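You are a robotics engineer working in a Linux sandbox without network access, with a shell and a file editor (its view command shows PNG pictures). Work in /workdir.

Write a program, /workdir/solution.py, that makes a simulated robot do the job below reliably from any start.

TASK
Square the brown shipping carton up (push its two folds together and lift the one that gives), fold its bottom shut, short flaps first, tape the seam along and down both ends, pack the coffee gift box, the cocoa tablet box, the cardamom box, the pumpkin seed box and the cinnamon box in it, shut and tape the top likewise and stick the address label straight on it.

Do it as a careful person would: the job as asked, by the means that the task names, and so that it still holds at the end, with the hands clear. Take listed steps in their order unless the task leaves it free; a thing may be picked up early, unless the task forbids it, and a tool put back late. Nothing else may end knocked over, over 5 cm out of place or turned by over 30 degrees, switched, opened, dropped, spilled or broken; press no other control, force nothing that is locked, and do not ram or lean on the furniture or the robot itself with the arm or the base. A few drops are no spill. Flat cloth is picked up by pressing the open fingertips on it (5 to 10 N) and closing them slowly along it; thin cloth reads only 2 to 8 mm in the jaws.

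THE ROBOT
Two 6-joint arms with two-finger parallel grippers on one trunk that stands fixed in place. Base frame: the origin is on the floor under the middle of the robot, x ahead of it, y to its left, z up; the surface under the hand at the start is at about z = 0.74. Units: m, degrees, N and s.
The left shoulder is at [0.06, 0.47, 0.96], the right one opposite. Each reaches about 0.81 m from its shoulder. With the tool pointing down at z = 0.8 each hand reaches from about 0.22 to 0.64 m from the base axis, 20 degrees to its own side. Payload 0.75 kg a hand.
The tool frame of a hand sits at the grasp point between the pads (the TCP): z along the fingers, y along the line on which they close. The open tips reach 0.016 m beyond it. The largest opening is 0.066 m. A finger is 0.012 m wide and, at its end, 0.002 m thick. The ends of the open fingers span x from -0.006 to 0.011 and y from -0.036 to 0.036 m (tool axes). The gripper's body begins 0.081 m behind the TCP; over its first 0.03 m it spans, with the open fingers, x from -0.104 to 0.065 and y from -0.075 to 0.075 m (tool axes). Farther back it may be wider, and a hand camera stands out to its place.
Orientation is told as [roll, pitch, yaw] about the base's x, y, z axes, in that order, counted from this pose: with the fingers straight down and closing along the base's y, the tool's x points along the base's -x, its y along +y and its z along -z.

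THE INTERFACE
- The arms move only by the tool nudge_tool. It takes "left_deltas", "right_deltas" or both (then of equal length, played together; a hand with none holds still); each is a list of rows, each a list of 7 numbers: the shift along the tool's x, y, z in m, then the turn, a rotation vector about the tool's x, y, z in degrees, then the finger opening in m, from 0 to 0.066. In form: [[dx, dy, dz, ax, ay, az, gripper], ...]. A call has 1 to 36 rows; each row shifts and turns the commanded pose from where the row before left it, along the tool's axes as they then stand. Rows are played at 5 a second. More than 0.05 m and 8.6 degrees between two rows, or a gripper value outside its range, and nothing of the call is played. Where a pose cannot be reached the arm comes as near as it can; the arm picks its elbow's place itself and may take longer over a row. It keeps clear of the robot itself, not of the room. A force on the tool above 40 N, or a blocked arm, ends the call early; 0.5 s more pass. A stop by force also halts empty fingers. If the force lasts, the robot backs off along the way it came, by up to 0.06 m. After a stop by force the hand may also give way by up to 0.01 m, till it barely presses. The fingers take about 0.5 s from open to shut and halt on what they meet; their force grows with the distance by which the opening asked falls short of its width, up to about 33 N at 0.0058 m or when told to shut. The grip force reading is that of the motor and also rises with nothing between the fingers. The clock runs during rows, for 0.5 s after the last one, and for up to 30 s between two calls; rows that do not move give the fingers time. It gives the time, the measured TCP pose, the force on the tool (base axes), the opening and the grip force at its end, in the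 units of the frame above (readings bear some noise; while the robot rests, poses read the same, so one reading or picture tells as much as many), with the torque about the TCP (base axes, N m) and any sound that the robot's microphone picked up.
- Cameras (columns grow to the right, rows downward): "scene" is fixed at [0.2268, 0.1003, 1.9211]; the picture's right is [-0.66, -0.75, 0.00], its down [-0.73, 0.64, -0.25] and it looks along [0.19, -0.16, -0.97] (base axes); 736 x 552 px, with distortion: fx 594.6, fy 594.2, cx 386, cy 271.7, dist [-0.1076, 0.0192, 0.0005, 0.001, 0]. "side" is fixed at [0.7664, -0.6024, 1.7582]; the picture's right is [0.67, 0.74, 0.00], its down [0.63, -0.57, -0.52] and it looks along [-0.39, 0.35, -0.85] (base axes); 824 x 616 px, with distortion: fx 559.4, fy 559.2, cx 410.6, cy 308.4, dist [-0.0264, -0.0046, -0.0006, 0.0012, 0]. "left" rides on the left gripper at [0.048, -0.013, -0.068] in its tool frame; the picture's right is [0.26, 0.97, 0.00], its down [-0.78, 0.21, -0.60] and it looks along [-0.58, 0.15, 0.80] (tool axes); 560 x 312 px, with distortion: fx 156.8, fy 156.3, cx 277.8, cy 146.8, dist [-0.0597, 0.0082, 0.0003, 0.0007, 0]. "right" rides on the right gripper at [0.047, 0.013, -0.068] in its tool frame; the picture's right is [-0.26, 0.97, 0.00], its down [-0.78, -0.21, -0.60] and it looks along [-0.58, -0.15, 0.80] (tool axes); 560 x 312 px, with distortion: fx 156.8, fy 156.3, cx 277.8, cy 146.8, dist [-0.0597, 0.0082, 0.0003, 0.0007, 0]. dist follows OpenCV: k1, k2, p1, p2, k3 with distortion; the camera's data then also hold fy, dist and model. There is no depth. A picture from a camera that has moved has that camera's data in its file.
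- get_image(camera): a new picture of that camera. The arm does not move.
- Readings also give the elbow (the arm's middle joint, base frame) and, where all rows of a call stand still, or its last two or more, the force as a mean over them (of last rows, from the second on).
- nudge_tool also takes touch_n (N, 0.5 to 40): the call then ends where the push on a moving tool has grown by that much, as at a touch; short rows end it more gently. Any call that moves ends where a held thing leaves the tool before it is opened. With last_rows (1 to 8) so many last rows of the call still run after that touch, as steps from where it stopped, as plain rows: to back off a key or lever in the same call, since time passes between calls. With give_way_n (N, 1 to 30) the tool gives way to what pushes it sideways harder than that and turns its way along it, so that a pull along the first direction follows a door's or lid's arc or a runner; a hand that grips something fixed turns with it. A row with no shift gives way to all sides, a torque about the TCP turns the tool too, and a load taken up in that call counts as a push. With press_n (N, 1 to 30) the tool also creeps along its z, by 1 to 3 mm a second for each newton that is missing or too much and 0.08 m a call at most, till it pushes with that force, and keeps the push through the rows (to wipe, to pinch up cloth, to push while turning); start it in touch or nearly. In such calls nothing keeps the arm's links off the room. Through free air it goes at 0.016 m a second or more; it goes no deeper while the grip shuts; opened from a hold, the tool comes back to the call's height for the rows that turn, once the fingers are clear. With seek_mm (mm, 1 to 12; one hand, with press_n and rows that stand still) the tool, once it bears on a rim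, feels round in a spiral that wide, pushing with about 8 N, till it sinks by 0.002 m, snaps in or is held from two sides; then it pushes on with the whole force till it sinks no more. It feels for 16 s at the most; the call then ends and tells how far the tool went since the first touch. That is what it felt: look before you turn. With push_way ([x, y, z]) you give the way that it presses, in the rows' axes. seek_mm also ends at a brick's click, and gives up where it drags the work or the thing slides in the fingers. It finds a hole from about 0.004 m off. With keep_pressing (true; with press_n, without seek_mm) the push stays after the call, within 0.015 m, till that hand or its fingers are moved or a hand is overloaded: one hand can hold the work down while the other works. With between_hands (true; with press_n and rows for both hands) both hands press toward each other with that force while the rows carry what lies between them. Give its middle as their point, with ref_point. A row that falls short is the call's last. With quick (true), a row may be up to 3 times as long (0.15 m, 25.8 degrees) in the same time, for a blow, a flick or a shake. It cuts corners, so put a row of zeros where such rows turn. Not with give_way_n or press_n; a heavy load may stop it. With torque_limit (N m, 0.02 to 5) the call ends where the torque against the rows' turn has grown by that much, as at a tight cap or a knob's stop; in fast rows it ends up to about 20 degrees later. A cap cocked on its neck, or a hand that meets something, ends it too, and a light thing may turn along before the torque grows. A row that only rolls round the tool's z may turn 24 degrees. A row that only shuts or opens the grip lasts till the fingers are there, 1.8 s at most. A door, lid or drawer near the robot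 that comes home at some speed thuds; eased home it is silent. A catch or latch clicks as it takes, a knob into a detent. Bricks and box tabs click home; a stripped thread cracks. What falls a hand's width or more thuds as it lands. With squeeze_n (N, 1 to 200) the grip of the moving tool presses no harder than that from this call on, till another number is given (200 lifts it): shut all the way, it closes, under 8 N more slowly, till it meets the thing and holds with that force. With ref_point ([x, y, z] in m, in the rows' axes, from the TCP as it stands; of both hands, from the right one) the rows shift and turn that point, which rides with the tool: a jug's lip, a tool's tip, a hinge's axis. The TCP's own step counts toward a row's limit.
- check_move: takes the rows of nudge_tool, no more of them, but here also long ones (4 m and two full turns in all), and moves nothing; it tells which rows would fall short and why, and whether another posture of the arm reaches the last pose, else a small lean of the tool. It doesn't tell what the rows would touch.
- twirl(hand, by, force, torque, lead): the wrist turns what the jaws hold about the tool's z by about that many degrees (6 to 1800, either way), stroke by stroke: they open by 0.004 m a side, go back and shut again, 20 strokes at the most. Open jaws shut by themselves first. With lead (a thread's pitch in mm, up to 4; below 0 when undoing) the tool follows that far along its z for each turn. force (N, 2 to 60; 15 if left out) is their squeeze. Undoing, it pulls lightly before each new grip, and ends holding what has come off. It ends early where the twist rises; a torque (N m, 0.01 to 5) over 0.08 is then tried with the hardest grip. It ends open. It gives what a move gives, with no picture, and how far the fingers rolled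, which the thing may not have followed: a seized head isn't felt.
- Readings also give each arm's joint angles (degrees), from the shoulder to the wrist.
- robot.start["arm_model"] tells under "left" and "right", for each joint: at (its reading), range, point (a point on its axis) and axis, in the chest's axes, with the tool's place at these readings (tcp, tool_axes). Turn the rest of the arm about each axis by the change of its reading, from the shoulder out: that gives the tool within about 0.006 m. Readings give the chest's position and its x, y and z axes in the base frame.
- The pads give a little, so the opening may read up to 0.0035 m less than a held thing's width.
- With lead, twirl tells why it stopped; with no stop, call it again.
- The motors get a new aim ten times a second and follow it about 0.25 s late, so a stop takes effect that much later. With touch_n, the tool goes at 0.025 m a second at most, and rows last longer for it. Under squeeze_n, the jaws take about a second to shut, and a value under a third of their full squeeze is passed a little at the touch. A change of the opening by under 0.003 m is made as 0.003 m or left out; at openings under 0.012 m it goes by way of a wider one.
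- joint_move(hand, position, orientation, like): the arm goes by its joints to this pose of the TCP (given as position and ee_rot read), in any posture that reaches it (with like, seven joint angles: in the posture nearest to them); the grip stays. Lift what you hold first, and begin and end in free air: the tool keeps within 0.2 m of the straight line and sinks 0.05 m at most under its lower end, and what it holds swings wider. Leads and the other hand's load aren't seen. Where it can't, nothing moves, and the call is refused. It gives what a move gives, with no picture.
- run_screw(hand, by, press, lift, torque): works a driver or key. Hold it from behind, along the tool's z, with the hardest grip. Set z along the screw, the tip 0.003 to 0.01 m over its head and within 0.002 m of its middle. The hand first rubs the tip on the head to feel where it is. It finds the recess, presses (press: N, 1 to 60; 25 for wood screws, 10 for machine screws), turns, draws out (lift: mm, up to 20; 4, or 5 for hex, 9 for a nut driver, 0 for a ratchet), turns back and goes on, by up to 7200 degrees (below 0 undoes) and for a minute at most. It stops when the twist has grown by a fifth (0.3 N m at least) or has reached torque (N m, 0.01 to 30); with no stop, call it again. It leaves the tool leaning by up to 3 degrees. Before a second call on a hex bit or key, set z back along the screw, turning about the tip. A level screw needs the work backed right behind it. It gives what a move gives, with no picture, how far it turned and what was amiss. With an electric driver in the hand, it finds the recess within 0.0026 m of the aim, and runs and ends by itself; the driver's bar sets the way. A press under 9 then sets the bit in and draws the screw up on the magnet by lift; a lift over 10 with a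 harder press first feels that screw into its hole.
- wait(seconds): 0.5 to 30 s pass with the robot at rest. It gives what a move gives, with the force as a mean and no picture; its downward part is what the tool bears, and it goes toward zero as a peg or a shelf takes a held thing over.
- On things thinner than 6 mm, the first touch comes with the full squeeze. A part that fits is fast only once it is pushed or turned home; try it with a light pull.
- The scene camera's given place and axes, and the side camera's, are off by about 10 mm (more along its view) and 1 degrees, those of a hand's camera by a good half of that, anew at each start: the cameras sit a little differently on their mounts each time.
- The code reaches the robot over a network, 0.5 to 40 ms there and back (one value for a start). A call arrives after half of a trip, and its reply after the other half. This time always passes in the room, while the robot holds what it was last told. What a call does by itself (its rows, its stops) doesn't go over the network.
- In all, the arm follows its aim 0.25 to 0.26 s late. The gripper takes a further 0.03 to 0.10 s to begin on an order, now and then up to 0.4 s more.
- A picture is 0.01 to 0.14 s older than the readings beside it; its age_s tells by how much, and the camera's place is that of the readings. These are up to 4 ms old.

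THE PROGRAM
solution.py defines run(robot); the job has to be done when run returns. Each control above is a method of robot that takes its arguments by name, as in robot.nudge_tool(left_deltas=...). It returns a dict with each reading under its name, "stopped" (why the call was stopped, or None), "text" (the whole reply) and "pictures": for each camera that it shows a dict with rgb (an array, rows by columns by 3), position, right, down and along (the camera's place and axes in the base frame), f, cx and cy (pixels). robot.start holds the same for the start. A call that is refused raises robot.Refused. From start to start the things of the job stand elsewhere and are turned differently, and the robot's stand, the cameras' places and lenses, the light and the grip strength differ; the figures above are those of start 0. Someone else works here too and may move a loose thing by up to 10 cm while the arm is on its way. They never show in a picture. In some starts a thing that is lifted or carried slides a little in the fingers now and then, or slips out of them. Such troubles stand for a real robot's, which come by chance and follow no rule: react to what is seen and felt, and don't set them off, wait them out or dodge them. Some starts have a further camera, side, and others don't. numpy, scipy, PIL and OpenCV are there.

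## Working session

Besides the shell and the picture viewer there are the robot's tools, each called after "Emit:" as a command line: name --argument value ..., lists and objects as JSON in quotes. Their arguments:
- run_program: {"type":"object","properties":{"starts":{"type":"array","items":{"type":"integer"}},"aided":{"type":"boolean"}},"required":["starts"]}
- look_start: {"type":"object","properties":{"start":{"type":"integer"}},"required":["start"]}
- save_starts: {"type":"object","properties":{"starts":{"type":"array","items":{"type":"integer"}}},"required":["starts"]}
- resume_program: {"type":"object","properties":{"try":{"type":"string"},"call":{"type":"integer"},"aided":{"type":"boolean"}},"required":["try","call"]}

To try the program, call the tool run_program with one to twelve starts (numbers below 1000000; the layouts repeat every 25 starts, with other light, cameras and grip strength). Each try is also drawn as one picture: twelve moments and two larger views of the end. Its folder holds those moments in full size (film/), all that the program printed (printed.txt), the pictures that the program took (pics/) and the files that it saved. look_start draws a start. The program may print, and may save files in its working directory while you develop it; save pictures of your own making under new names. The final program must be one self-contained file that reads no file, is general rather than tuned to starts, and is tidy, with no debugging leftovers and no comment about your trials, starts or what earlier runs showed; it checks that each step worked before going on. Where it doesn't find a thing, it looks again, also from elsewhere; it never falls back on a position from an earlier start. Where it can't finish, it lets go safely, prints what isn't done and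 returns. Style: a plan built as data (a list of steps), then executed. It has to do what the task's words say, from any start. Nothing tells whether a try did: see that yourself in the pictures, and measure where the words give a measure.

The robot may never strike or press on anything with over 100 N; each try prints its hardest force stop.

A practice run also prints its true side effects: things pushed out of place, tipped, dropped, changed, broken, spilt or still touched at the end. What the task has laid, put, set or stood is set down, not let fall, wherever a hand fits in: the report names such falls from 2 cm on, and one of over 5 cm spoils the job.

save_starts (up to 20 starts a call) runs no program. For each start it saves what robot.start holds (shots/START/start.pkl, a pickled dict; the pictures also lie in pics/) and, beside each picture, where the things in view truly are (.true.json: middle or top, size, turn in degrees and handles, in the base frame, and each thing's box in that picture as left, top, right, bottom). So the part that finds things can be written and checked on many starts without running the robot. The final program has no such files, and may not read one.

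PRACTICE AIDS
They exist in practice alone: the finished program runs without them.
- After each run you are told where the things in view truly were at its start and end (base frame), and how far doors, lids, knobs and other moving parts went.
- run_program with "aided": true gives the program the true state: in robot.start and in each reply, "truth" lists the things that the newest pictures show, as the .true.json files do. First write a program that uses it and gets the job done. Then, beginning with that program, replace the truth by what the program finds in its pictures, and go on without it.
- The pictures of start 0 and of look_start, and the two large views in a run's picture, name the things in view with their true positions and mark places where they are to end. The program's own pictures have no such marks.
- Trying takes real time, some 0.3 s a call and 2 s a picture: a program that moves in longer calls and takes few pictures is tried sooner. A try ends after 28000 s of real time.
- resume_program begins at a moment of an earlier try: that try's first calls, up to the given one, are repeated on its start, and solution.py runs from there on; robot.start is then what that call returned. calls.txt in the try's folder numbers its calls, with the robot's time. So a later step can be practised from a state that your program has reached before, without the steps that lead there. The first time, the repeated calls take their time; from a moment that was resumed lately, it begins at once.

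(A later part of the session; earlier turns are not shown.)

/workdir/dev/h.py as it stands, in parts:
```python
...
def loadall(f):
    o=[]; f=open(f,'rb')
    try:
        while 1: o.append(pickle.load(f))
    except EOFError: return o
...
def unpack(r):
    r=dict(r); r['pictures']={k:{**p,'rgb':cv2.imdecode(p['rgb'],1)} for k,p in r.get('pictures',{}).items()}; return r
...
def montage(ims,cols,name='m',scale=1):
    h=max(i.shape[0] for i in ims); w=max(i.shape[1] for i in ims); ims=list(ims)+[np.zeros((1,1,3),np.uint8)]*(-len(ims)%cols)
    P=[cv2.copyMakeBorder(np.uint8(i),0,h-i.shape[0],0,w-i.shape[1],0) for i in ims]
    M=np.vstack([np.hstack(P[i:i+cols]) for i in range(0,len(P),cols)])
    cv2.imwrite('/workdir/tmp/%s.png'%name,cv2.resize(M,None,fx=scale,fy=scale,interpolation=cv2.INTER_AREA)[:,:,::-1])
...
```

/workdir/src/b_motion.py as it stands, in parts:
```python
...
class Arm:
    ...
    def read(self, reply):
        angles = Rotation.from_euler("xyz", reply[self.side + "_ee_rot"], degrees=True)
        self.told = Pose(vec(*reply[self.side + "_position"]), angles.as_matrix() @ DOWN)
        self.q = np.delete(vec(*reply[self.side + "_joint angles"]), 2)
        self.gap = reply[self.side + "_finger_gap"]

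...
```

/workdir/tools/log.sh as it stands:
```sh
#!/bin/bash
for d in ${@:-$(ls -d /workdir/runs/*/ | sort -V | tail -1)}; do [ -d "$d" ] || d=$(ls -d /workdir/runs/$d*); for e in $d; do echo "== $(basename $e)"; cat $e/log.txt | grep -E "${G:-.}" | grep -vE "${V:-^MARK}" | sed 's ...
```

```bash
cd /workdir && tools/log.sh 087_start4 && V='^MARK|^ \[|^ *[0-9]+ want' tools/log.sh 087_start11
```

```text
== 087_start4
 gauge [3 2] 0.43 edge 0.218 tape [5 0] 1.0 addr [-1 -1] 0.2 coff [-1 0] -0.4 card [0 -1] -0.6 pump [-1 2] -1.3 cinn [0 3] 0.2 coco [0 1] -0.6
 left [1.1 -0.4 0.2 -4.8 0.4 2.4] [1 -4 -3] [0.4 0.4] [0 1 -1]
 right [0.4 -0.1 0. -0.1 -1.7 0.7] [-1 1 0] [-0. 0.5] [-11 -9 10]
done 9s 31 STALE th=2 o [369 118 742] yaw=24.2 lag [-1 -1 5] [0 2 2]
push 37 | [307 221 742] lag [-10 14 -12] F [-7 18 -3] | [477 -157 740] lag [23 -35 -5] F [14 -18 -3]
lift 38 | [306 221 742] lag [-8 11 -10] F [-1 8 1] | [471 -146 800] lag [19 -26 -6] F [5 -14 -3]
lift 0.0079 38 th=24 o [371 114 744] yaw=24.2 tilt=1 lag [-8 11 -10] [19 -26 -6]
30 39 | [304 224 739] lag [-2 3 -1] F [1 2 3] | [468 -143 815] lag [3 -9 -10] F [0 -4 -6]
30 39 th=20 o [368 117 749] yaw=24.0 tilt=3 lag [-2 3 -1] [3 -9 -10]
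40 40 | [316 200 741] lag [-4 4 -3] F [-6 9 3] | [476 -148 838] lag [4 -8 -9] F [0 -5 -7]
40 40 th=38 o [381 93 744] yaw=24.5 tilt=1 lag [-4 4 -3] [4 -8 -9]
50 41 | [335 175 749] lag [-4 6 -4] F [-7 11 5] | [485 -152 861] lag [7 -11 -3] F [0 -7 -1]
50 41 th=51 o [400 68 748] yaw=24.6 tilt=3 lag [-4 6 -4] [7 -11 -3]
60 42 | [352 151 763] lag [-3 6 -3] F [-9 12 4] | [492 -150 879] lag [9 -10 2] F [-10 -11 4]
60 42 th=66 o [417 45 755] yaw=24.8 tilt=6 lag [-3 6 -3] [9 -10 2]
70 43 | [368 128 777] lag [-2 4 -3] F [-7 9 6] | [492 -141 889] lag [6 -5 4] F [-13 -10 2]
70 43 th=82 o [432 24 762] yaw=24.5 tilt=10 lag [-2 4 -3] [6 -5 4]
80 44 | [383 113 790] lag [0 4 -3] F [-8 9 4] | [495 -134 895] lag [5 -4 6] F [-14 -9 2]
80 44 th=93 o [445 9 769] yaw=24.0 tilt=13 lag [0 4 -3] [5 -4 6]
86 45 | [390 103 798] lag [1 2 -2] F [-7 5 4] | [494 -131 889] lag [3 -4 -1] F [-15 -9 -1]
86 45 th=97 o [452 -1 779] yaw=24.0 tilt=12 lag [1 2 -2] [3 -4 -1]
back 46 th=38 o [402 111 742] yaw=23.8 lag [-1 1 0] [2 -3 1]
 seen 51 [401 111] [24 30] err [0 0] yaw -0.0 th 0.4 match 0.89 0.66 0.82
done 1s 51 th=30 o [402 111 742] yaw=23.5 lag [-1 -1 -1] [2 0 -2]
pinch 0.0025 55 th=23 o [426 133 795] yaw=23.3 tilt=25 bb=-7 lag [-1 -1 2] [-2 0 -5]
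hang 56 th=46 c [330 -27 899] yaw=104.3 tilt=2 bb=-6 lag [-1 -1 2] [-1 0 1]
up 57 th=45 c [331 -27 877] yaw=105.1 tilt=1 bb=-5 lag [-1 -1 3] [1 1 19]
down 58 th=45 c [329 -28 876] yaw=104.8 bb=-5 lag [-1 -1 3] [1 -1 3]
 seen 63 [314 -48] [105 29 -1 1 1 -1] err [-14 -20] yaw 0.1 th -16.1 match 0.56 0.14 0.37
TROUBLE 63 stand the carton does not look as it should
at 63 th=45 c [329 -28 876] yaw=104.9 bb=-5 lag [-2 -1 3] [-1 -2 -1]
== 087_start11
 gauge [0 9] 0.73 edge 0.214 tape [4 0] 0.6 addr [-2 -2] 0.4 coff [-1 -3] 1.0 card [-2 -4] 0.6 pump [0 -1] 1.4 cinn [-2 -1] -1.7 coco [-2 -2] 0.9
 left [-1.2 -0.4 0. 1.6 -0.2 3.8] [-7 7 -3] [-0.2 0.4] [5 -1 -1]
 right [0.5 -0.4 -0.2 0.6 1.5 -0.2] [4 4 -7] [0.1 -0.2] [-6 -1 -4]
done 13s 31 STALE th=2 o [346 185 742] yaw=3.0 lag [0 -1 4] [0 0 1]
push 38 | [328 305 742] lag [1 14 -5] F [-2 25 -3] | [349 -108 742] lag [9 -24 -13] F [-1 -29 -2]
lift 39 | [329 304 743] lag [1 9 -3] F [3 12 0] | [348 -97 803] lag [10 -17 -9] F [1 -19 -2]
lift 0.0078 39 th=24 o [351 181 743] yaw=2.5 tilt=1 lag [1 9 -3] [10 -17 -9]
30 40 | [326 307 740] lag [1 2 0] F [4 2 4] | [347 -91 816] lag [3 -6 -9] F [0 -5 -7]
30 40 th=27 o [348 184 743] yaw=2.9 tilt=1 lag [1 2 0] [3 -6 -9]
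40 41 | [334 281 741] lag [-1 6 -3] F [-8 13 2] | [358 -98 842] lag [4 -6 -5] F [-1 -6 -2]
40 41 th=39 o [357 158 743] yaw=3.2 lag [-1 6 -3] [4 -6 -5]
50 42 | [353 254 750] lag [0 10 -3] F [-8 17 4] | [377 -101 867] lag [6 -6 2] F [0 -9 3]
50 42 th=53 o [378 131 748] yaw=3.6 tilt=3 lag [0 10 -3] [6 -6 2]
60 43 | [372 223 764] lag [0 6 -2] F [-8 12 4] | [392 -97 882] lag [4 -2 5] F [-9 -11 6]
60 43 th=71 o [395 100 755] yaw=3.1 tilt=6 lag [0 6 -2] [4 -2 5]
70 44 | [391 198 779] lag [1 5 0] F [-9 11 3] | [408 -93 893] lag [3 0 7] F [-10 -9 7]
70 44 th=84 o [414 77 763] yaw=2.9 tilt=10 lag [1 5 0] [3 0 7]
80 45 | [409 176 793] lag [1 2 0] F [-9 6 2] | [423 -89 890] lag [1 -1 0] F [-10 -8 1]
80 45 th=95 o [431 56 770] yaw=2.5 tilt=13 lag [1 2 0] [1 -1 0]
86 46 | [419 167 801] lag [2 2 1] F [-10 6 3] | [431 -88 887] lag [1 -3 -3] F [-9 -9 2]
86 46 th=100 o [441 48 776] yaw=2.5 tilt=15 lag [2 2 1] [1 -3 -3]
back 47 th=42 o [425 166 742] yaw=2.9 lag [0 -2 -1] [1 0 1]
 seen 52 [424 166] [3 32] err [-1 0] yaw -0.2 th 0.5 match 0.81 0.70 0.90
done 1s 52 th=31 o [425 166 742] yaw=2.8 lag [-2 0 -1] [2 -1 0]
pinch 0.0026 56 th=20 o [469 187 800] yaw=2.6 tilt=27 bb=-5 lag [-2 -1 3] [0 0 -2]
hang 57 th=46 c [312 1 897] yaw=104.1 tilt=4 lag [-2 -1 4] [0 0 5]
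up 58 th=46 c [315 -4 881] yaw=104.1 tilt=5 lag [-2 -1 4] [4 0 30]
REACH 59
down 59 th=46 c [309 -6 878] yaw=104.2 tilt=2 lag [-2 -1 4] [4 0 30]
 seen 65 [311 -9] [104 46 -3 -2 -2 0] err [-1 0] yaw 0.0 th 0.1 match 0.58 0.40 0.61
done 1s 65 th=46 c [312 -9 876] yaw=103.6 lag [-2 -1 5] [-7 -5 4]
stage 71 th=87 c [411 24 891] yaw=93.7 lag [0 1 1] [3 -3 0]
stage 72 th=135 c [410 20 888] yaw=91.3 tilt=2 lag [-3 -2 1] [6 -3 -6]
stage 73 th=88 c [412 23 888] yaw=93.0 tilt=1 lag [2 0 -3] [2 -2 -1]
 seen 80 [411 20] [94 86 -2 -3 0 -1] err [-3 0] yaw -0.4 th -0.2 match 0.81 0.55 0.45
done 1s 80 th=87 c [414 20 876] yaw=94.5 lag [1 0 0] [3 1 1]
in 85 th=88 c [413 20 876] yaw=94.5 lb=81 rb=78 lag [0 1 5] [3 -1 9]
out 87 th=87 c [412 20 876] yaw=94.7 lb=40 rb=38 lag [-1 0 -4] [0 0 0]
deep 91 th=87 c [410 19 876] yaw=93.2 lb=172 rb=172 lag [-5 -9 0] [-7 9 1]
 seen 97 [410 18] [93 88 -4 -2 102 98] err [-2 -1] yaw -0.2 th 0.2 match 0.89 0.75 0.62
done 1s 97 th=88 c [412 19 876] yaw=93.0 lb=102 rb=102 lag [0 0 0] [0 0 -3]
 seen 110 [427 27] [157 91 -2 -1 88 89] err [-4 -1] yaw 0.2 th 0.1 match 0.86 0.67 0.37
done 1s 110 th=91 c [430 28 876] yaw=157.2 lb=92 lag [-1 0 -4] [0 -2 -3]
long 115 th=88 c [432 25 876] yaw=158.5 bb=90 fb=89 lb=92 rb=92 lag [7 2 10] [2 -2 12]
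tips [5 -7 6]
done 0s 120 th=92 c [427 23 876] yaw=158.9 bb=90 fb=90 lb=92 rb=92 lag [5 -6 32] [-1 -1 -4]
 over 124 tape [367 -216] 1 err [2 0] 0.0 match 0.79
 over 127 tape [366 -216] 2 err [2 0] 1.0 match 0.87
shut 132 roller in hand [183 32 -5] turn [0. 0. 0.2] gap 0.0219 lag [-1 -1 -2] [35 33 102 -1 44 -146]
rolled 133 roller in hand [179 25 -15] turn [0.7 4. -0.3] gap 0.0219 lag [2 -1 3] [-3 32 114 86 90 -173]
up 136 roller in hand [180 25 -14] turn [0.7 3.7 0.2] gap 0.0219 lag [0 1 2] [-2 22 114 87 91 -161]
high 138 roller in hand [179 25 1] turn [0.4 2. -0.8] gap 0.0219 lag [-1 3 0] [20 0 64 -1 26 1]
low 141 roller in hand [178 29 -2] turn [0.4 2.1 0.3] gap 0.0219 lag [-1 -1 1] [20 0 118 0 -28 0]
done 0s 141 th=92 c [427 23 876] yaw=159.0 bb=90 fb=90 lb=92 rb=92 lag [4 -6 32] [-1 -1 1]
 seen 144 [425 24] [158 92 90 90 90 90] err [-2 1] yaw -0.7 th -0.0 match 0.93
measured [190 26 -5] ['0.41', '0.63'] 145 roller in hand [180 25 -4] turn [0.3 1.5 0. ] gap 0.0219 lag [0 0 1] [26 36 56 -90 -42 85]
 seen 165 [425 24] [158 93 90 90 90 90] err [-2 1] yaw -0.7 th 0.6 match 0.65
SND 177 snap
done 1s 179 th=92 c [428 25 876] yaw=159.1 bb=90 fb=90 lb=92 rb=92 lag [1 -2 -1] [2 2 -8]
over 186 roller in hand [187 28 2] turn [-0.3 -1.9 1.3] gap 0.0218 lag [0 0 -1] [-2 22 114 86 91 -161]
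laid 188 roller in hand [189 32 -6] turn [0.1 0.5 0.2] gap 0.0218 lag [-2 -1 -3] [35 34 101 0 46 -146]
 seen 192 [426 24] [159 92 90 90 90 90] err [-2 0] yaw -0.1 th -0.3 match 0.86
 orange [1.56 1.57 0.69 0.74]
taped 1.0
done 0s 192 STALE th=92 c [428 25 876] yaw=159.1 bb=90 fb=90 lb=92 rb=92 lag [0 -6 1] [0 0 1]
squeezed 196 | [489 102 889] lag [10 12 1] F [-2 10 2] | [423 -64 890] lag [2 -4 2] F [-10 -15 7]
 196 th=92 c [433 28 876] yaw=159.1 bb=90 fb=90 lb=92 rb=92 lag [10 12 1] [2 -4 2]
rolled 197 | [470 100 985] lag [13 12 -9] F [14 6 -6] | [405 -68 988] lag [3 -4 -6] F [5 -2 -7]
 197 th=92 c [428 19 961] yaw=159.9 tilt=35 bb=90 fb=90 lb=91 rb=92 lag [13 12 -9] [3 -4 -6]
rolled 198 | [425 97 913] lag [11 11 -1] F [6 11 4] | [366 -74 911] lag [2 -5 -3] F [0 -11 5]
 198 th=92 o [386 -76 888] yaw=-18.5 tilt=89 bb=90 fb=90 lb=90 rb=90 lag [11 11 -1] [2 -5 -3]
down 199 | [427 96 891] lag [13 10 4] F [-9 19 11] | [367 -74 886] lag [3 -6 0] F [-11 -20 8]
 199 th=92 o [386 -76 864] yaw=-18.7 tilt=88 bb=90 fb=90 lb=90 rb=90 lag [13 10 4] [3 -6 0]
 seen 205 [410 2] [162 90 91 89 90 90] err [24 80] yaw -0.2 th -2.0 match 0.72 0.53 0.80
done 1s 205 th=92 o [386 -78 864] yaw=-18.1 tilt=88 bb=90 fb=90 rb=90 lag [4 -2 0] [0 -1 1]
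squeezed 209 | [477 77 886] lag [8 10 0] F [-5 15 3] | [425 -94 891] lag [6 -8 4] F [-9 -16 7]
 209 th=92 o [392 -80 868] yaw=-17.4 tilt=89 bb=90 fb=90 rb=90 lag [8 10 0] [6 -8 4]
rolled 210 | [460 91 1002] lag [12 11 -9] F [14 5 -5] | [398 -79 1009] lag [6 -6 -2] F [4 -5 -5]
 210 th=92 o [387 -69 966] yaw=-19.9 tilt=89 bb=90 fb=90 rb=90 lag [12 11 -9] [6 -6 -2]
rolled 211 | [417 115 874] lag [8 11 1] F [7 8 2] | [344 -49 869] lag [-1 -5 -4] F [-7 -13 8]
 211 th=92 c [398 30 824] yaw=-20.9 tilt=15 bb=90 fb=90 rb=90 lag [8 11 1] [-1 -5 -4]
down 212 | [419 116 830] lag [10 12 2] F [-5 14 7] | [345 -48 830] lag [0 -3 2] F [-8 -13 11]
 212 th=92 c [409 25 794] yaw=-21.9 tilt=1 bb=90 fb=90 rb=90 lag [10 12 2] [0 -3 2]
 seen 218 [402 21] [158 90 3 0 1 5] err [-4 0] yaw -0.6 th -2.0 match 0.75 0.91 0.86
done 1s 218 th=92 c [406 21 792] yaw=-21.3 bb=90 rb=90 lag [1 -1 -1] [2 -3 0]
done 0s 218 th=92 c [406 21 792] yaw=-21.3 bb=90 rb=90 lag [1 -1 -1] [2 -3 0]
 over 221 coff [404 572] -28 err [1 1] -0.1 match 0.45
 coff lifted 225 hand [6 0 14] tilt 1 lag [1 0 -6] gap 0.0525
 coff over 228 hand [8 2 16] tilt 22 at [-33 -20 238] yaw -0 lag [1 -1 -3] gap 0.0525
 coff in 229 hand [8 1 16] tilt 22 at [-57 -36 49] yaw -0 slid [-3 1] lag [2 3 7] gap 0.0525
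 coff down 230 hand [7 1 17] tilt 23 at [-60 -38 39] yaw -0 slid [-3 1] lag [0 2 10] gap 0.0525
 coff open 231 hand [5 1 36] tilt 0 at [-63 -45 20] yaw -0 slid [-3 1] lag [0 1 9] gap 0.0659
 coff out 232 hand [-26 -54 228] tilt 0 at [-63 -45 20] yaw -0 slid [-3 1] lag [0 2 -3] gap 0.0659
 seen 235 [403 20] [159 88 0 0 0 0] err [109 43] yaw 0.2 th 86.2 match 0.76
done 0s 235 th=2 c [294 -23 792] yaw=-21.5 tilt=1 lag [2 -3 4] [1 -4 5]
 over 238 coco [389 382] 145 err [-1 0] -0.5 match 0.52
 coco lifted 242 hand [6 0 12] tilt 1 lag [3 2 -5] gap 0.0515
 coco over 245 hand [5 -2 12] tilt 23 at [29 -21 241] yaw 1 lag [1 0 -2] gap 0.0515
 coco in 246 hand [5 -2 12] tilt 23 at [53 -41 48] yaw -0 slid [-2 2] lag [-1 1 10] gap 0.0515
 coco down 247 hand [6 -2 13] tilt 23 at [54 -41 35] yaw -0 slid [-2 2] lag [-1 1 9] gap 0.0515
 coco open 248 hand [4 2 29] tilt 0 at [51 -44 18] yaw -1 slid [-2 2] lag [-1 1 9] gap 0.0659
 coco out 249 hand [37 65 228] tilt 0 at [51 -44 18] yaw -1 slid [-2 2] lag [0 1 1] gap 0.0659
 seen 251 [404 19] [159 87 0 0 0 0] err [110 43] yaw 0.3 th 85.3 match 0.77
done 0s 251 th=2 c [294 -23 792] yaw=-21.5 tilt=1 lag [2 -1 4] [1 -4 6]
 over 254 card [287 513] 39 err [-3 2] -0.5 match 0.51
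 card lifted 260 hand [6 -2 7] tilt 0 lag [-1 -1 -1] gap 0.0443
 card over 263 hand [4 0 8] tilt 19 at [18 17 245] yaw -1 lag [1 0 1] gap 0.0443
 card in 264 hand [5 1 8] tilt 19 at [41 34 44] yaw 1 slid [-1 2] lag [0 0 10] gap 0.0443
 card down 265 hand [5 1 7] tilt 19 at [40 35 33] yaw 1 slid [-1 2] lag [-1 0 11] gap 0.0443
 card open 266 hand [7 0 25] tilt 0 at [40 40 15] yaw 1 slid [-1 2] lag [-1 1 10] gap 0.0622
 card out 267 hand [106 -27 215] tilt 0 at [40 40 15] yaw 1 slid [-1 2] lag [0 0 1] gap 0.0622
 seen 269 [404 19] [159 87 0 0 0 0] err [110 43] yaw 0.4 th 85.2 match 0.79
done 0s 269 th=2 c [294 -23 792] yaw=-21.5 tilt=1 lag [0 -2 2] [0 -4 7]
 over 272 pump [349 -308] 117 err [-2 -1] -0.1 match 0.38
 over 277 pump [349 -308] 117 err [-2 -1] 0.0 match 0.35
 over 283 pump [349 -308] 117 err [-2 -1] -0.1 match 0.43
 pump lifted 288 hand [5 -3 11] tilt 1 lag [0 -1 -2] gap 0.047
 pump over 291 hand [7 -2 15] tilt 23 at [-31 20 241] yaw 1 lag [0 0 -2] gap 0.047
 pump in 292 hand [5 -1 14] tilt 20 at [-56 38 37] yaw -0 slid [-1 2] lag [-1 -2 4] gap 0.047
 pump down 293 hand [4 -1 13] tilt 21 at [-57 41 28] yaw -0 slid [-1 2] lag [-2 1 7] gap 0.047
 pump open 294 hand [1 -1 27] tilt 0 at [-57 47 16] yaw -0 slid [-1 2] lag [-1 2 7] gap 0.0638
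 pump out 295 hand [-44 59 224] tilt 0 at [-57 47 16] yaw -0 slid [-1 2] lag [0 1 -6] gap 0.0642
 seen 297 [404 19] [159 87 0 0 0 0] err [-2 -1] yaw 0.6 th -4.7 match 0.81
done 1s 297 STALE th=92 c [406 21 792] yaw=-21.4 lb=90 lag [0 -3 7] [-1 -1 0]
 over 301 cinn [490 -354] 24 err [-2 1] 0.3 match 0.76
 cinn lifted 307 hand [2 -3 9] tilt 1 lag [4 -2 -7] gap 0.0382
 cinn over 310 hand [10 -2 13] tilt 20 at [-34 13 242] yaw 3 lag [0 -1 -3] gap 0.0382
 cinn in 311 hand [8 -1 11] tilt 16 at [-59 32 63] yaw -0 slid [-1 2] lag [-2 -2 1] gap 0.0382
 cinn down 312 hand [9 -1 12] tilt 16 at [-61 33 51] yaw 1 slid [-1 2] lag [-3 -1 1] gap 0.0382
 cinn open 313 hand [5 -1 17] tilt 0 at [-59 36 46] yaw 1 slid [-1 2] lag [-3 0 2] gap 0.0562
 cinn out 314 hand [-34 46 193] tilt 0 at [-58 33 46] yaw 2 slid [-1 2] lag [0 0 -10] gap 0.0562
 seen 316 [404 19] [159 87 0 0 0 0] err [-2 -1] yaw 0.5 th -4.7 match 0.83
done 0s 316 STALE th=92 c [406 21 792] yaw=-21.4 lb=90 lag [0 -3 8] [-1 1 -1]
 seen 329 [422 11] [159 88 2 0 1 2] err [-2 -2] yaw 0.2 th -4.4 match 0.86 0.86 0.77
done 1s 329 th=92 c [424 12 792] yaw=-21.6 rb=90 lag [0 1 2] [2 -3 1]
both 334 th=92 c [422 12 792] yaw=-22.4 rb=90 lt=95 rt=92 lag [2 -3 7] [4 2 14]
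wedge 335 th=92 c [415 6 792] yaw=-24.8 bb=90 fb=90 lb=90 rb=90 ft=-5 lt=108 rt=107 lag [1 -1 5] [4 -1 3]
wedge 335 | [350 39 825] lag [1 -1 5] F [2 -3 7] | [416 -13 817] lag [4 -1 3] F [14 15 0]
left out 336 th=92 c [415 6 792] yaw=-24.8 bb=90 fb=90 lb=90 ft=-5 lt=108 rt=82 lag [-3 0 -7] [4 -1 4]
trap 338 th=92 c [406 -7 792] yaw=-19.0 bb=90 fb=90 lb=90 bt=17 lt=107 rt=75 lag [5 4 1] [4 -2 5]
trap 339 th=92 c [397 -37 792] yaw=-6.8 bb=90 fb=90 lb=90 bt=9 lt=107 rt=63 lag [5 -2 20] [5 -3 6]
narrow 340 th=92 c [397 -37 792] yaw=-6.8 bb=90 fb=90 lb=90 bt=9 lt=94 rt=63 lag [5 -2 20] [2 -1 6]
right out 341 th=92 c [397 -37 792] yaw=-6.8 bb=90 rb=90 bt=10 lt=93 rt=63 lag [5 -2 20] [2 -2 -5]
done 0s 341 th=92 c [397 -37 792] yaw=-6.8 bb=90 rb=90 bt=10 lt=93 rt=63 lag [5 -2 20] [2 -2 -5]
long 346 th=92 c [397 -37 792] yaw=-6.7 bb=90 lb=90 bt=10 lt=93 rt=63 lag [5 -2 19] [-2 0 -2]
STOP 349 stopped in row 4 (left hand): the force on the tool passed its limit at 40 N 
STOP 351 stopped in row 11 (left hand): the force on the tool passed its limit at 40 N (the reading
tips [13 -9 36]
TROUBLE 351 longs2 the long flaps do not lie flat
at 351 th=92 c [369 -100 792] yaw=-12.8 bb=90 bt=8 lt=91 rt=58 lag [0 0 0] [-2 -1 -16]
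```

```bash
cd /workdir && python -c "
import cv2,numpy as np
ims=[cv2.resize(cv2.imread('runs/087_start11/fit%03d.jpg'%n),(840,468)) for n in (221,254,272,301)]
cv2.imwrite('tmp/m.png',np.vstack([np.hstack(ims[:2]),np.hstack(ims[2:])]))"; V=xx G='^ *[0-9]+ want' tools/log.sh 087_start11
```

```text
== 087_start11
 149 want [-139 8] 84 true [-138 -4 0] al 84 ax [1 0] lag [-11 -3 -15] slid [-2 0] 0.7 fl 90 90 rips 0
 150 want [-139 8] 84 true [-138 -4 1] al 84 ax [1 0] lag [-12 -4 -14] slid [-2 0] 0.7 fl 90 90 rips 0
 151 want [-139 8] 84 true [-139 -3 0] al 83 ax [1 -1] lag [-13 -4 -13] slid [-2 0] 0.7 fl 90 90 rips 0
 152 want [-139 8] 84 true [-139 -1 -1] al 82 ax [1 -2] lag [-14 -5 -13] slid [-2 0] 0.8 fl 90 90 rips 0
 153 want [-139 46] 82 true [-139 1 41] al 79 ax [1 -2] lag [-14 -2 -17] slid [-2 0] 0.8 fl 90 90 rips 2
 154 want [-134 63] 80 true [-133 7 64] al 80 ax [0 -3] lag [-6 0 -14] slid [-2 0] 0.8 fl 90 90 rips 2
 155 want [-121 70] 78 true [-128 10 69] al 76 ax [-1 -3] lag [-6 0 -8] slid [-2 0] 0.8 fl 90 90 rips 2
 156 want [-100 70] 76 true [-89 12 71] al 78 ax [-1 -4] lag [-1 0 6] slid [-2 0] 0.8 fl 90 90 rips 3
 157 want [-85 70] 76 true [-78 11 71] al 78 ax [-1 -4] lag [-2 0 8] slid [-2 0] 0.8 fl 90 90 rips 4
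 158 want [-85 70] 76 true [-74 11 71] al 78 ax [-1 -4] lag [-1 -1 12] slid [-2 0] 0.8 fl 90 90 rips 4
 162 want [-40 70] 66 true [-25 11 72] al 70 ax [-1 -4] lag [-2 -2 15] slid [-2 0] 0.8 fl 90 90 rips 6
 163 want [20 70] 52 true [31 13 71] al 55 ax [-1 -4] lag [-2 -1 14] slid [-2 0] 0.8 fl 90 90 rips 9
 164 want [70 70] 40 true [77 11 70] al 43 ax [-1 -3] lag [-3 -2 14] slid [-2 0] 0.8 fl 90 90 rips 11
 166 want [100 70] 34 true [106 12 71] al 37 ax [-1 -3] lag [-4 0 15] slid [-2 0] 0.7 fl 90 90 rips 13
 167 want [120 70] 33 true [139 8 55] al 40 ax [0 -2] lag [-1 0 7] slid [-2 0] 0.7 fl 90 90 rips 13
 168 want [139 66] 32 true [153 8 54] al 37 ax [-1 -1] lag [-4 -1 0] slid [-2 0] 0.7 fl 90 90 rips 13
 169 want [143 50] 30 true [152 6 44] al 34 ax [-1 -1] lag [-3 -1 1] slid [-2 0] 0.7 fl 90 90 rips 13
 170 want [139 38] 30 true [139 7 36] al 32 ax [-1 -1] lag [8 -2 5] slid [-2 0] 0.7 fl 90 90 rips 14
 171 want [139 38] 30 true [140 8 31] al 33 ax [-2 -1] lag [8 -2 3] slid [-2 0] 0.7 fl 90 90 rips 14
 172 want [139 38] 30 true [141 6 26] al 34 ax [-2 -1] lag [9 -3 1] slid [-2 0] 0.7 fl 90 90 rips 14
 173 want [139 16] 30 true [139 8 9] al 34 ax [-2 -1] lag [8 -2 6] slid [-2 0] 0.7 fl 90 90 rips 15
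 174 want [139 16] 30 true [140 8 4] al 36 ax [-2 -1] lag [9 -2 4] slid [-2 0] 0.7 fl 90 90 rips 15
 175 want [139 18] 32 true [139 6 1] al 36 ax [-2 0] lag [6 0 -10] slid [-2 0] 0.7 fl 90 90 rips 15
 176 want [139 18] 40 true [139 5 1] al 45 ax [-1 0] lag [3 0 -9] slid [-2 0] 0.7 fl 90 90 rips 15
 177 want [139 18] 48 true [140 6 1] al 53 ax [-1 0] lag [3 0 -10] slid [-2 0] 0.7 fl 90 90 rips 15
```

View /workdir/tmp/m.png

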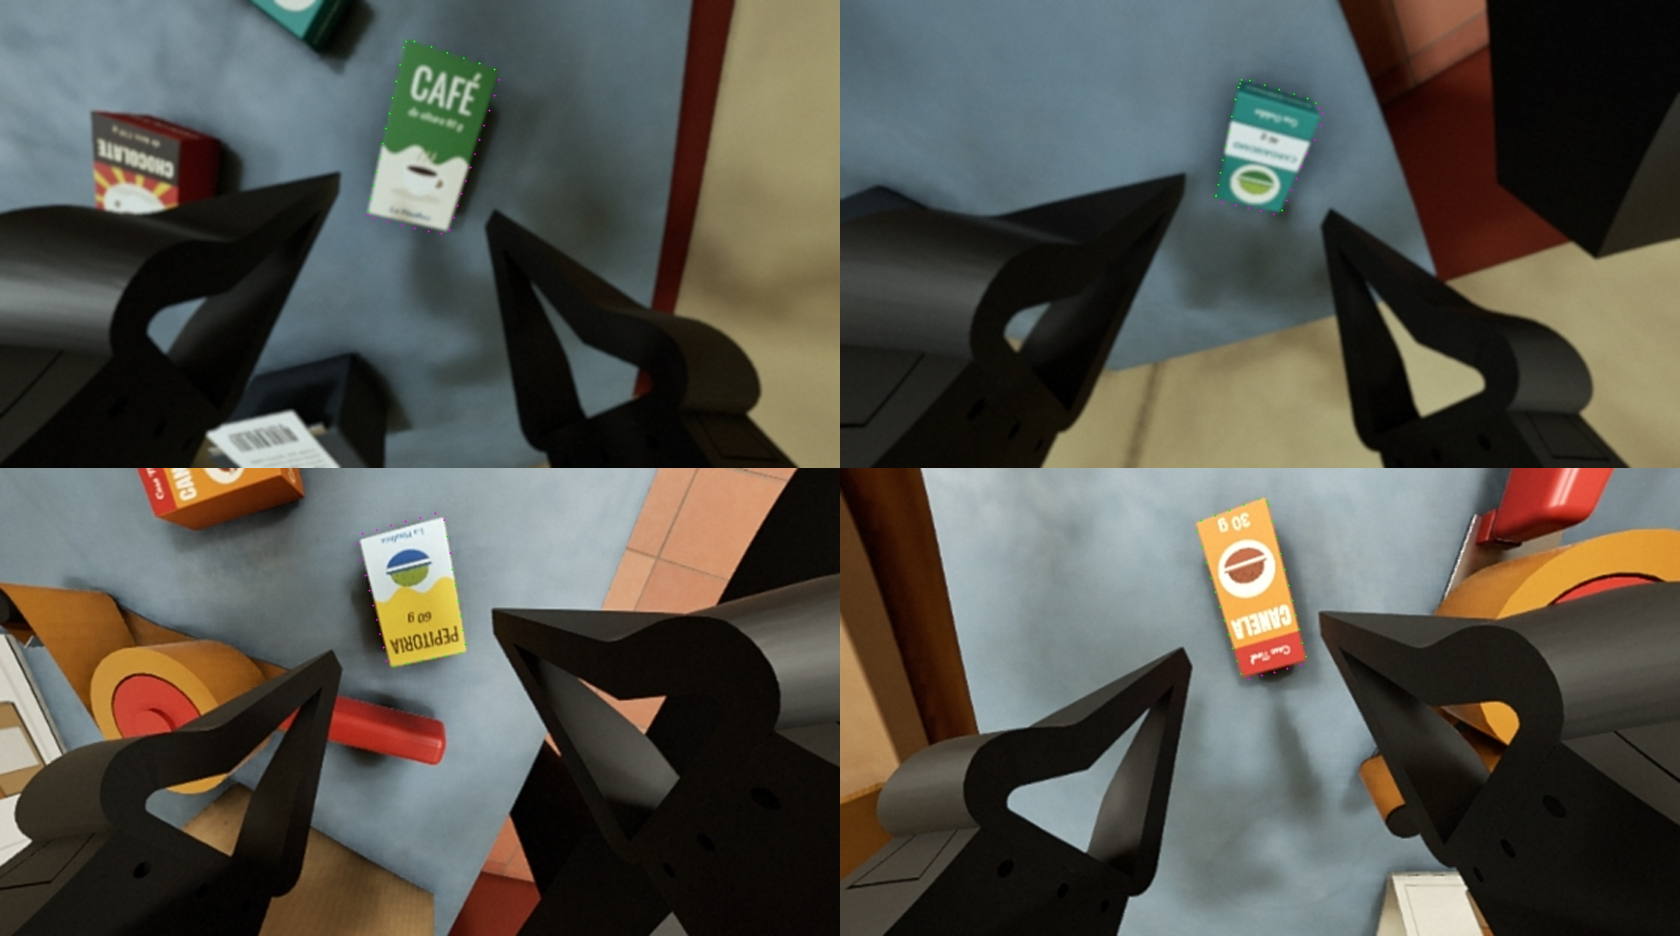

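```bash
cd /workdir && for r in 06[5-9] 079 080 08[1-5]; do for d in runs/${r}_*; do if grep -q want $d/log.txt 2>/dev/null; then V=xx G='^ *[0-9]+ want|^measured' W=130 tools/log.sh $d | head -8; fi; done; done
```

```text
== 068_start4
measured [179 26 -7] ['0.58', '0.50'] 136 roller in hand [175 24 -7] turn [0.3 1.7 -1.1] gap 0.0217 lag [1 0 2] [21 28 67 -84 -44 
 140 want [-142 6] 84 true [-141 -1 -1] al 84 ax [2 1] lag [-10 -3 -9] slid [-1 -1] -0.0 fl 90 90 rips 0
 141 want [-142 49] 82 true [-144 0 40] al 81 ax [2 0] lag [-9 -3 -14] slid [0 -1] -0.1 fl 90 90 rips 2
 142 want [-136 67] 80 true [-140 2 51] al 79 ax [2 0] lag [-10 -2 -12] slid [0 -1] -0.0 fl 90 90 rips 2
 143 want [-122 73] 78 true [-140 1 53] al 74 ax [2 -1] lag [-10 -1 -11] slid [0 -1] -0.0 fl 90 90 rips 2
 144 want [-90 73] 76 true [-134 6 66] al 64 ax [1 -3] lag [-12 -2 -2] slid [0 -1] 0.0 fl 90 90 rips 3
 148 want [-40 73] 66 true [-41 1 71] al 70 ax [2 -1] lag [0 1 11] slid [18 1] 0.1 fl 90 90 rips 5
== 069_start4
measured [179 26 -7] ['0.58', '0.52'] 135 roller in hand [174 27 -8] turn [0.4 2.1 -0.2] gap 0.0217 lag [0 0 1] [21 28 67 -84 -44 
 139 want [-142 10] 84 true [-141 -1 6] al 84 ax [2 0] lag [-9 -3 -6] slid [0 -1] -0.0 fl 90 90 rips 1
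 140 want [-142 49] 82 true [-142 -2 52] al 82 ax [2 1] lag [-9 -4 -10] slid [0 -1] -0.1 fl 90 90 rips 3
 141 want [-137 66] 80 true [-118 4 70] al 84 ax [1 0] lag [-1 1 -8] slid [0 -1] -0.1 fl 90 90 rips 3
 142 want [-124 73] 78 true [-111 5 70] al 81 ax [0 -1] lag [-1 1 -6] slid [0 -1] -0.1 fl 90 90 rips 3
 143 want [-100 73] 76 true [-91 5 70] al 78 ax [1 -2] lag [-1 -2 7] slid [0 -1] -0.1 fl 90 90 rips 4
 144 want [-85 73] 76 true [-75 7 70] al 78 ax [1 -2] lag [0 -2 9] slid [0 -1] -0.1 fl 90 90 rips 4
== 082_start4
 361 want [105 73] 32 true [-84 -107 172] al 36 ax [-24 48] lag [-114 89 72] slid [73 30] -42.7 fl rips 12
 362 want [120 73] 30 true [-84 -106 173] al 36 ax [-23 48] lag [-120 108 71] slid [73 30] -42.7 fl rips 12
 363 want [133 68] 30 true [-84 -106 173] al 36 ax [-23 48] lag [-126 115 73] slid [73 30] -42.7 fl rips 12
 364 want [141 57] 30 true [-84 -106 172] al 36 ax [-24 48] lag [-129 117 84] slid [73 30] -42.7 fl rips 12
 365 want [142 43] 30 true [-84 -107 172] al 36 ax [-24 48] lag [-114 106 97] slid [73 30] -42.7 fl rips 12
 366 want [142 18] 30 true [-84 -107 172] al 36 ax [-24 48] lag [-111 104 122] slid [73 30] -42.7 fl rips 12
 368 want [142 18] 30 true [-85 -105 175] al 36 ax [-22 48] lag [-109 102 104] slid [73 30] -42.7 fl rips 12
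== 083_start4
 361 want [105 73] 32 true [112 6 72] al 34 ax [0 0] lag [-2 2 10] slid [-2 -1] 0.0 fl 90 90 rips 14
 362 want [120 73] 30 true [137 4 57] al 36 ax [0 1] lag [1 1 3] slid [-2 -1] 0.0 fl 90 90 rips 14
 363 want [133 68] 30 true [136 -2 56] al 33 ax [1 2] lag [-3 0 -2] slid [-2 -1] 0.0 fl 90 90 rips 14
 364 want [141 57] 30 true [137 -1 52] al 31 ax [1 2] lag [-2 0 -2] slid [-2 -1] 0.0 fl 90 90 rips 14
 365 want [142 43] 30 true [138 -1 42] al 30 ax [1 2] lag [2 0 0] slid [-2 -1] 0.0 fl 90 90 rips 15
 366 want [142 18] 30 true [137 0 17] al 30 ax [1 2] lag [2 0 0] slid [-2 -1] 0.0 fl 90 90 rips 15
 368 want [142 18] 30 true [137 0 17] al 31 ax [1 2] lag [4 1 0] slid [-2 -1] 0.0 fl 90 90 rips 15
== 084_start11
measured [189 20 0] ['0.45', '0.38'] 138 roller in hand [179 21 0] turn [-0.1 -0.6 0.2] gap 0.0219 lag [-59 41 -52] [28 37 59 86 5
 142 want [-142 4] 84 true [-156 -4 11] al 64 ax [-15 3] lag [52 -12 -10] slid [11 -1] 1.4 fl 90 90 rips 0
 143 want [-142 4] 84 true [-155 -4 11] al 63 ax [-15 2] lag [46 -16 -11] slid [11 -1] 1.3 fl 90 90 rips 0
 144 want [-142 4] 84 true [-156 -5 11] al 63 ax [-14 2] lag [51 -16 -10] slid [25 -2] 2.2 fl 90 90 rips 0
 145 want [-142 49] 82 true [-106 -5 72] al 65 ax [-15 2] lag [78 -17 -5] slid [26 0] 2.1 fl 90 90 rips 2
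 146 want [-137 66] 80 true [-63 -11 71] al 75 ax [-16 1] lag [81 -15 -13] slid [25 1] 2.1 fl 90 90 rips 2
 147 want [-124 73] 78 true [-59 -11 71] al 71 ax [-16 1] lag [80 -21 -12] slid [26 2] 2.2 fl 90 90 rips 2
== 084_start4
measured [179 25 -5] ['0.50', '0.52'] 137 roller in hand [175 25 -4] turn [0.2 1. -0.8] gap 0.0217 lag [0 1 0] [22 29 66 -84 -44 7
 141 want [-142 4] 84 true [-143 0 -5] al 84 ax [1 0] lag [-13 -4 -11] slid [-1 -1] -0.1 fl 90 90 rips 0
 142 want [-142 49] 82 true [-143 2 47] al 82 ax [1 0] lag [-11 -2 -15] slid [-1 -1] -0.1 fl 90 90 rips 2
 143 want [-137 66] 80 true [-119 7 70] al 84 ax [0 -1] lag [-3 2 -7] slid [-1 -1] -0.1 fl 90 90 rips 2
 144 want [-124 73] 78 true [-112 7 70] al 81 ax [0 -1] lag [-3 3 -6] slid [-1 -1] -0.1 fl 90 90 rips 2
 145 want [-100 73] 76 true [-91 9 70] al 78 ax [0 -3] lag [-3 0 6] slid [-1 -1] -0.1 fl 90 90 rips 3
 146 want [-85 73] 76 true [-76 10 70] al 78 ax [0 -3] lag [-2 0 9] slid [-1 -1] -0.1 fl 90 90 rips 4
== 085_start11
measured [190 24 -9] ['0.28', '0.60'] 134 roller in hand [180 21 -7] turn [0.6 3.3 0.1] gap 0.0219 lag [0 0 0] [25 34 58 -89 -43 8
 137 want [-142 4] 84 true [-143 -6 -1] al 85 ax [3 0] lag [-13 -4 -14] slid [-2 0] 1.6 fl 90 90 rips 0
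 138 want [-142 49] 82 true [-141 -2 53] al 83 ax [3 0] lag [-11 -1 -16] slid [-2 0] 1.6 fl 90 90 rips 0
 139 want [-137 66] 80 true [-117 4 72] al 85 ax [2 -1] lag [-4 3 -12] slid [-2 0] 1.6 fl 90 90 rips 0
 140 want [-124 73] 78 true [-112 3 70] al 82 ax [2 -1] lag [-4 3 -13] slid [-2 0] 1.6 fl 90 90 rips 0
 141 want [-100 73] 76 true [-91 5 71] al 79 ax [2 -2] lag [-5 0 -1] slid [-2 0] 1.6 fl 90 90 rips 1
```

```bash
cd /workdir && python -c "
import cv2,numpy as np,pickle
exec(open('dev/h.py').read())
R={n:(k,r) for n,k,r in loadall('runs/087_start11/replies.pkl')}
ims=[]
for n in (145,165,192,203,204,205):
    (c,p),=unpack(R[n][1])['pictures'].items(); im=p['rgb']
    if c=='scene': im=cv2.resize(im[130:442,150:600],None,fx=1.24,fy=1.24)[:312]
    ims.append(im)
montage(ims,3)"
```

```text
(no output)
```

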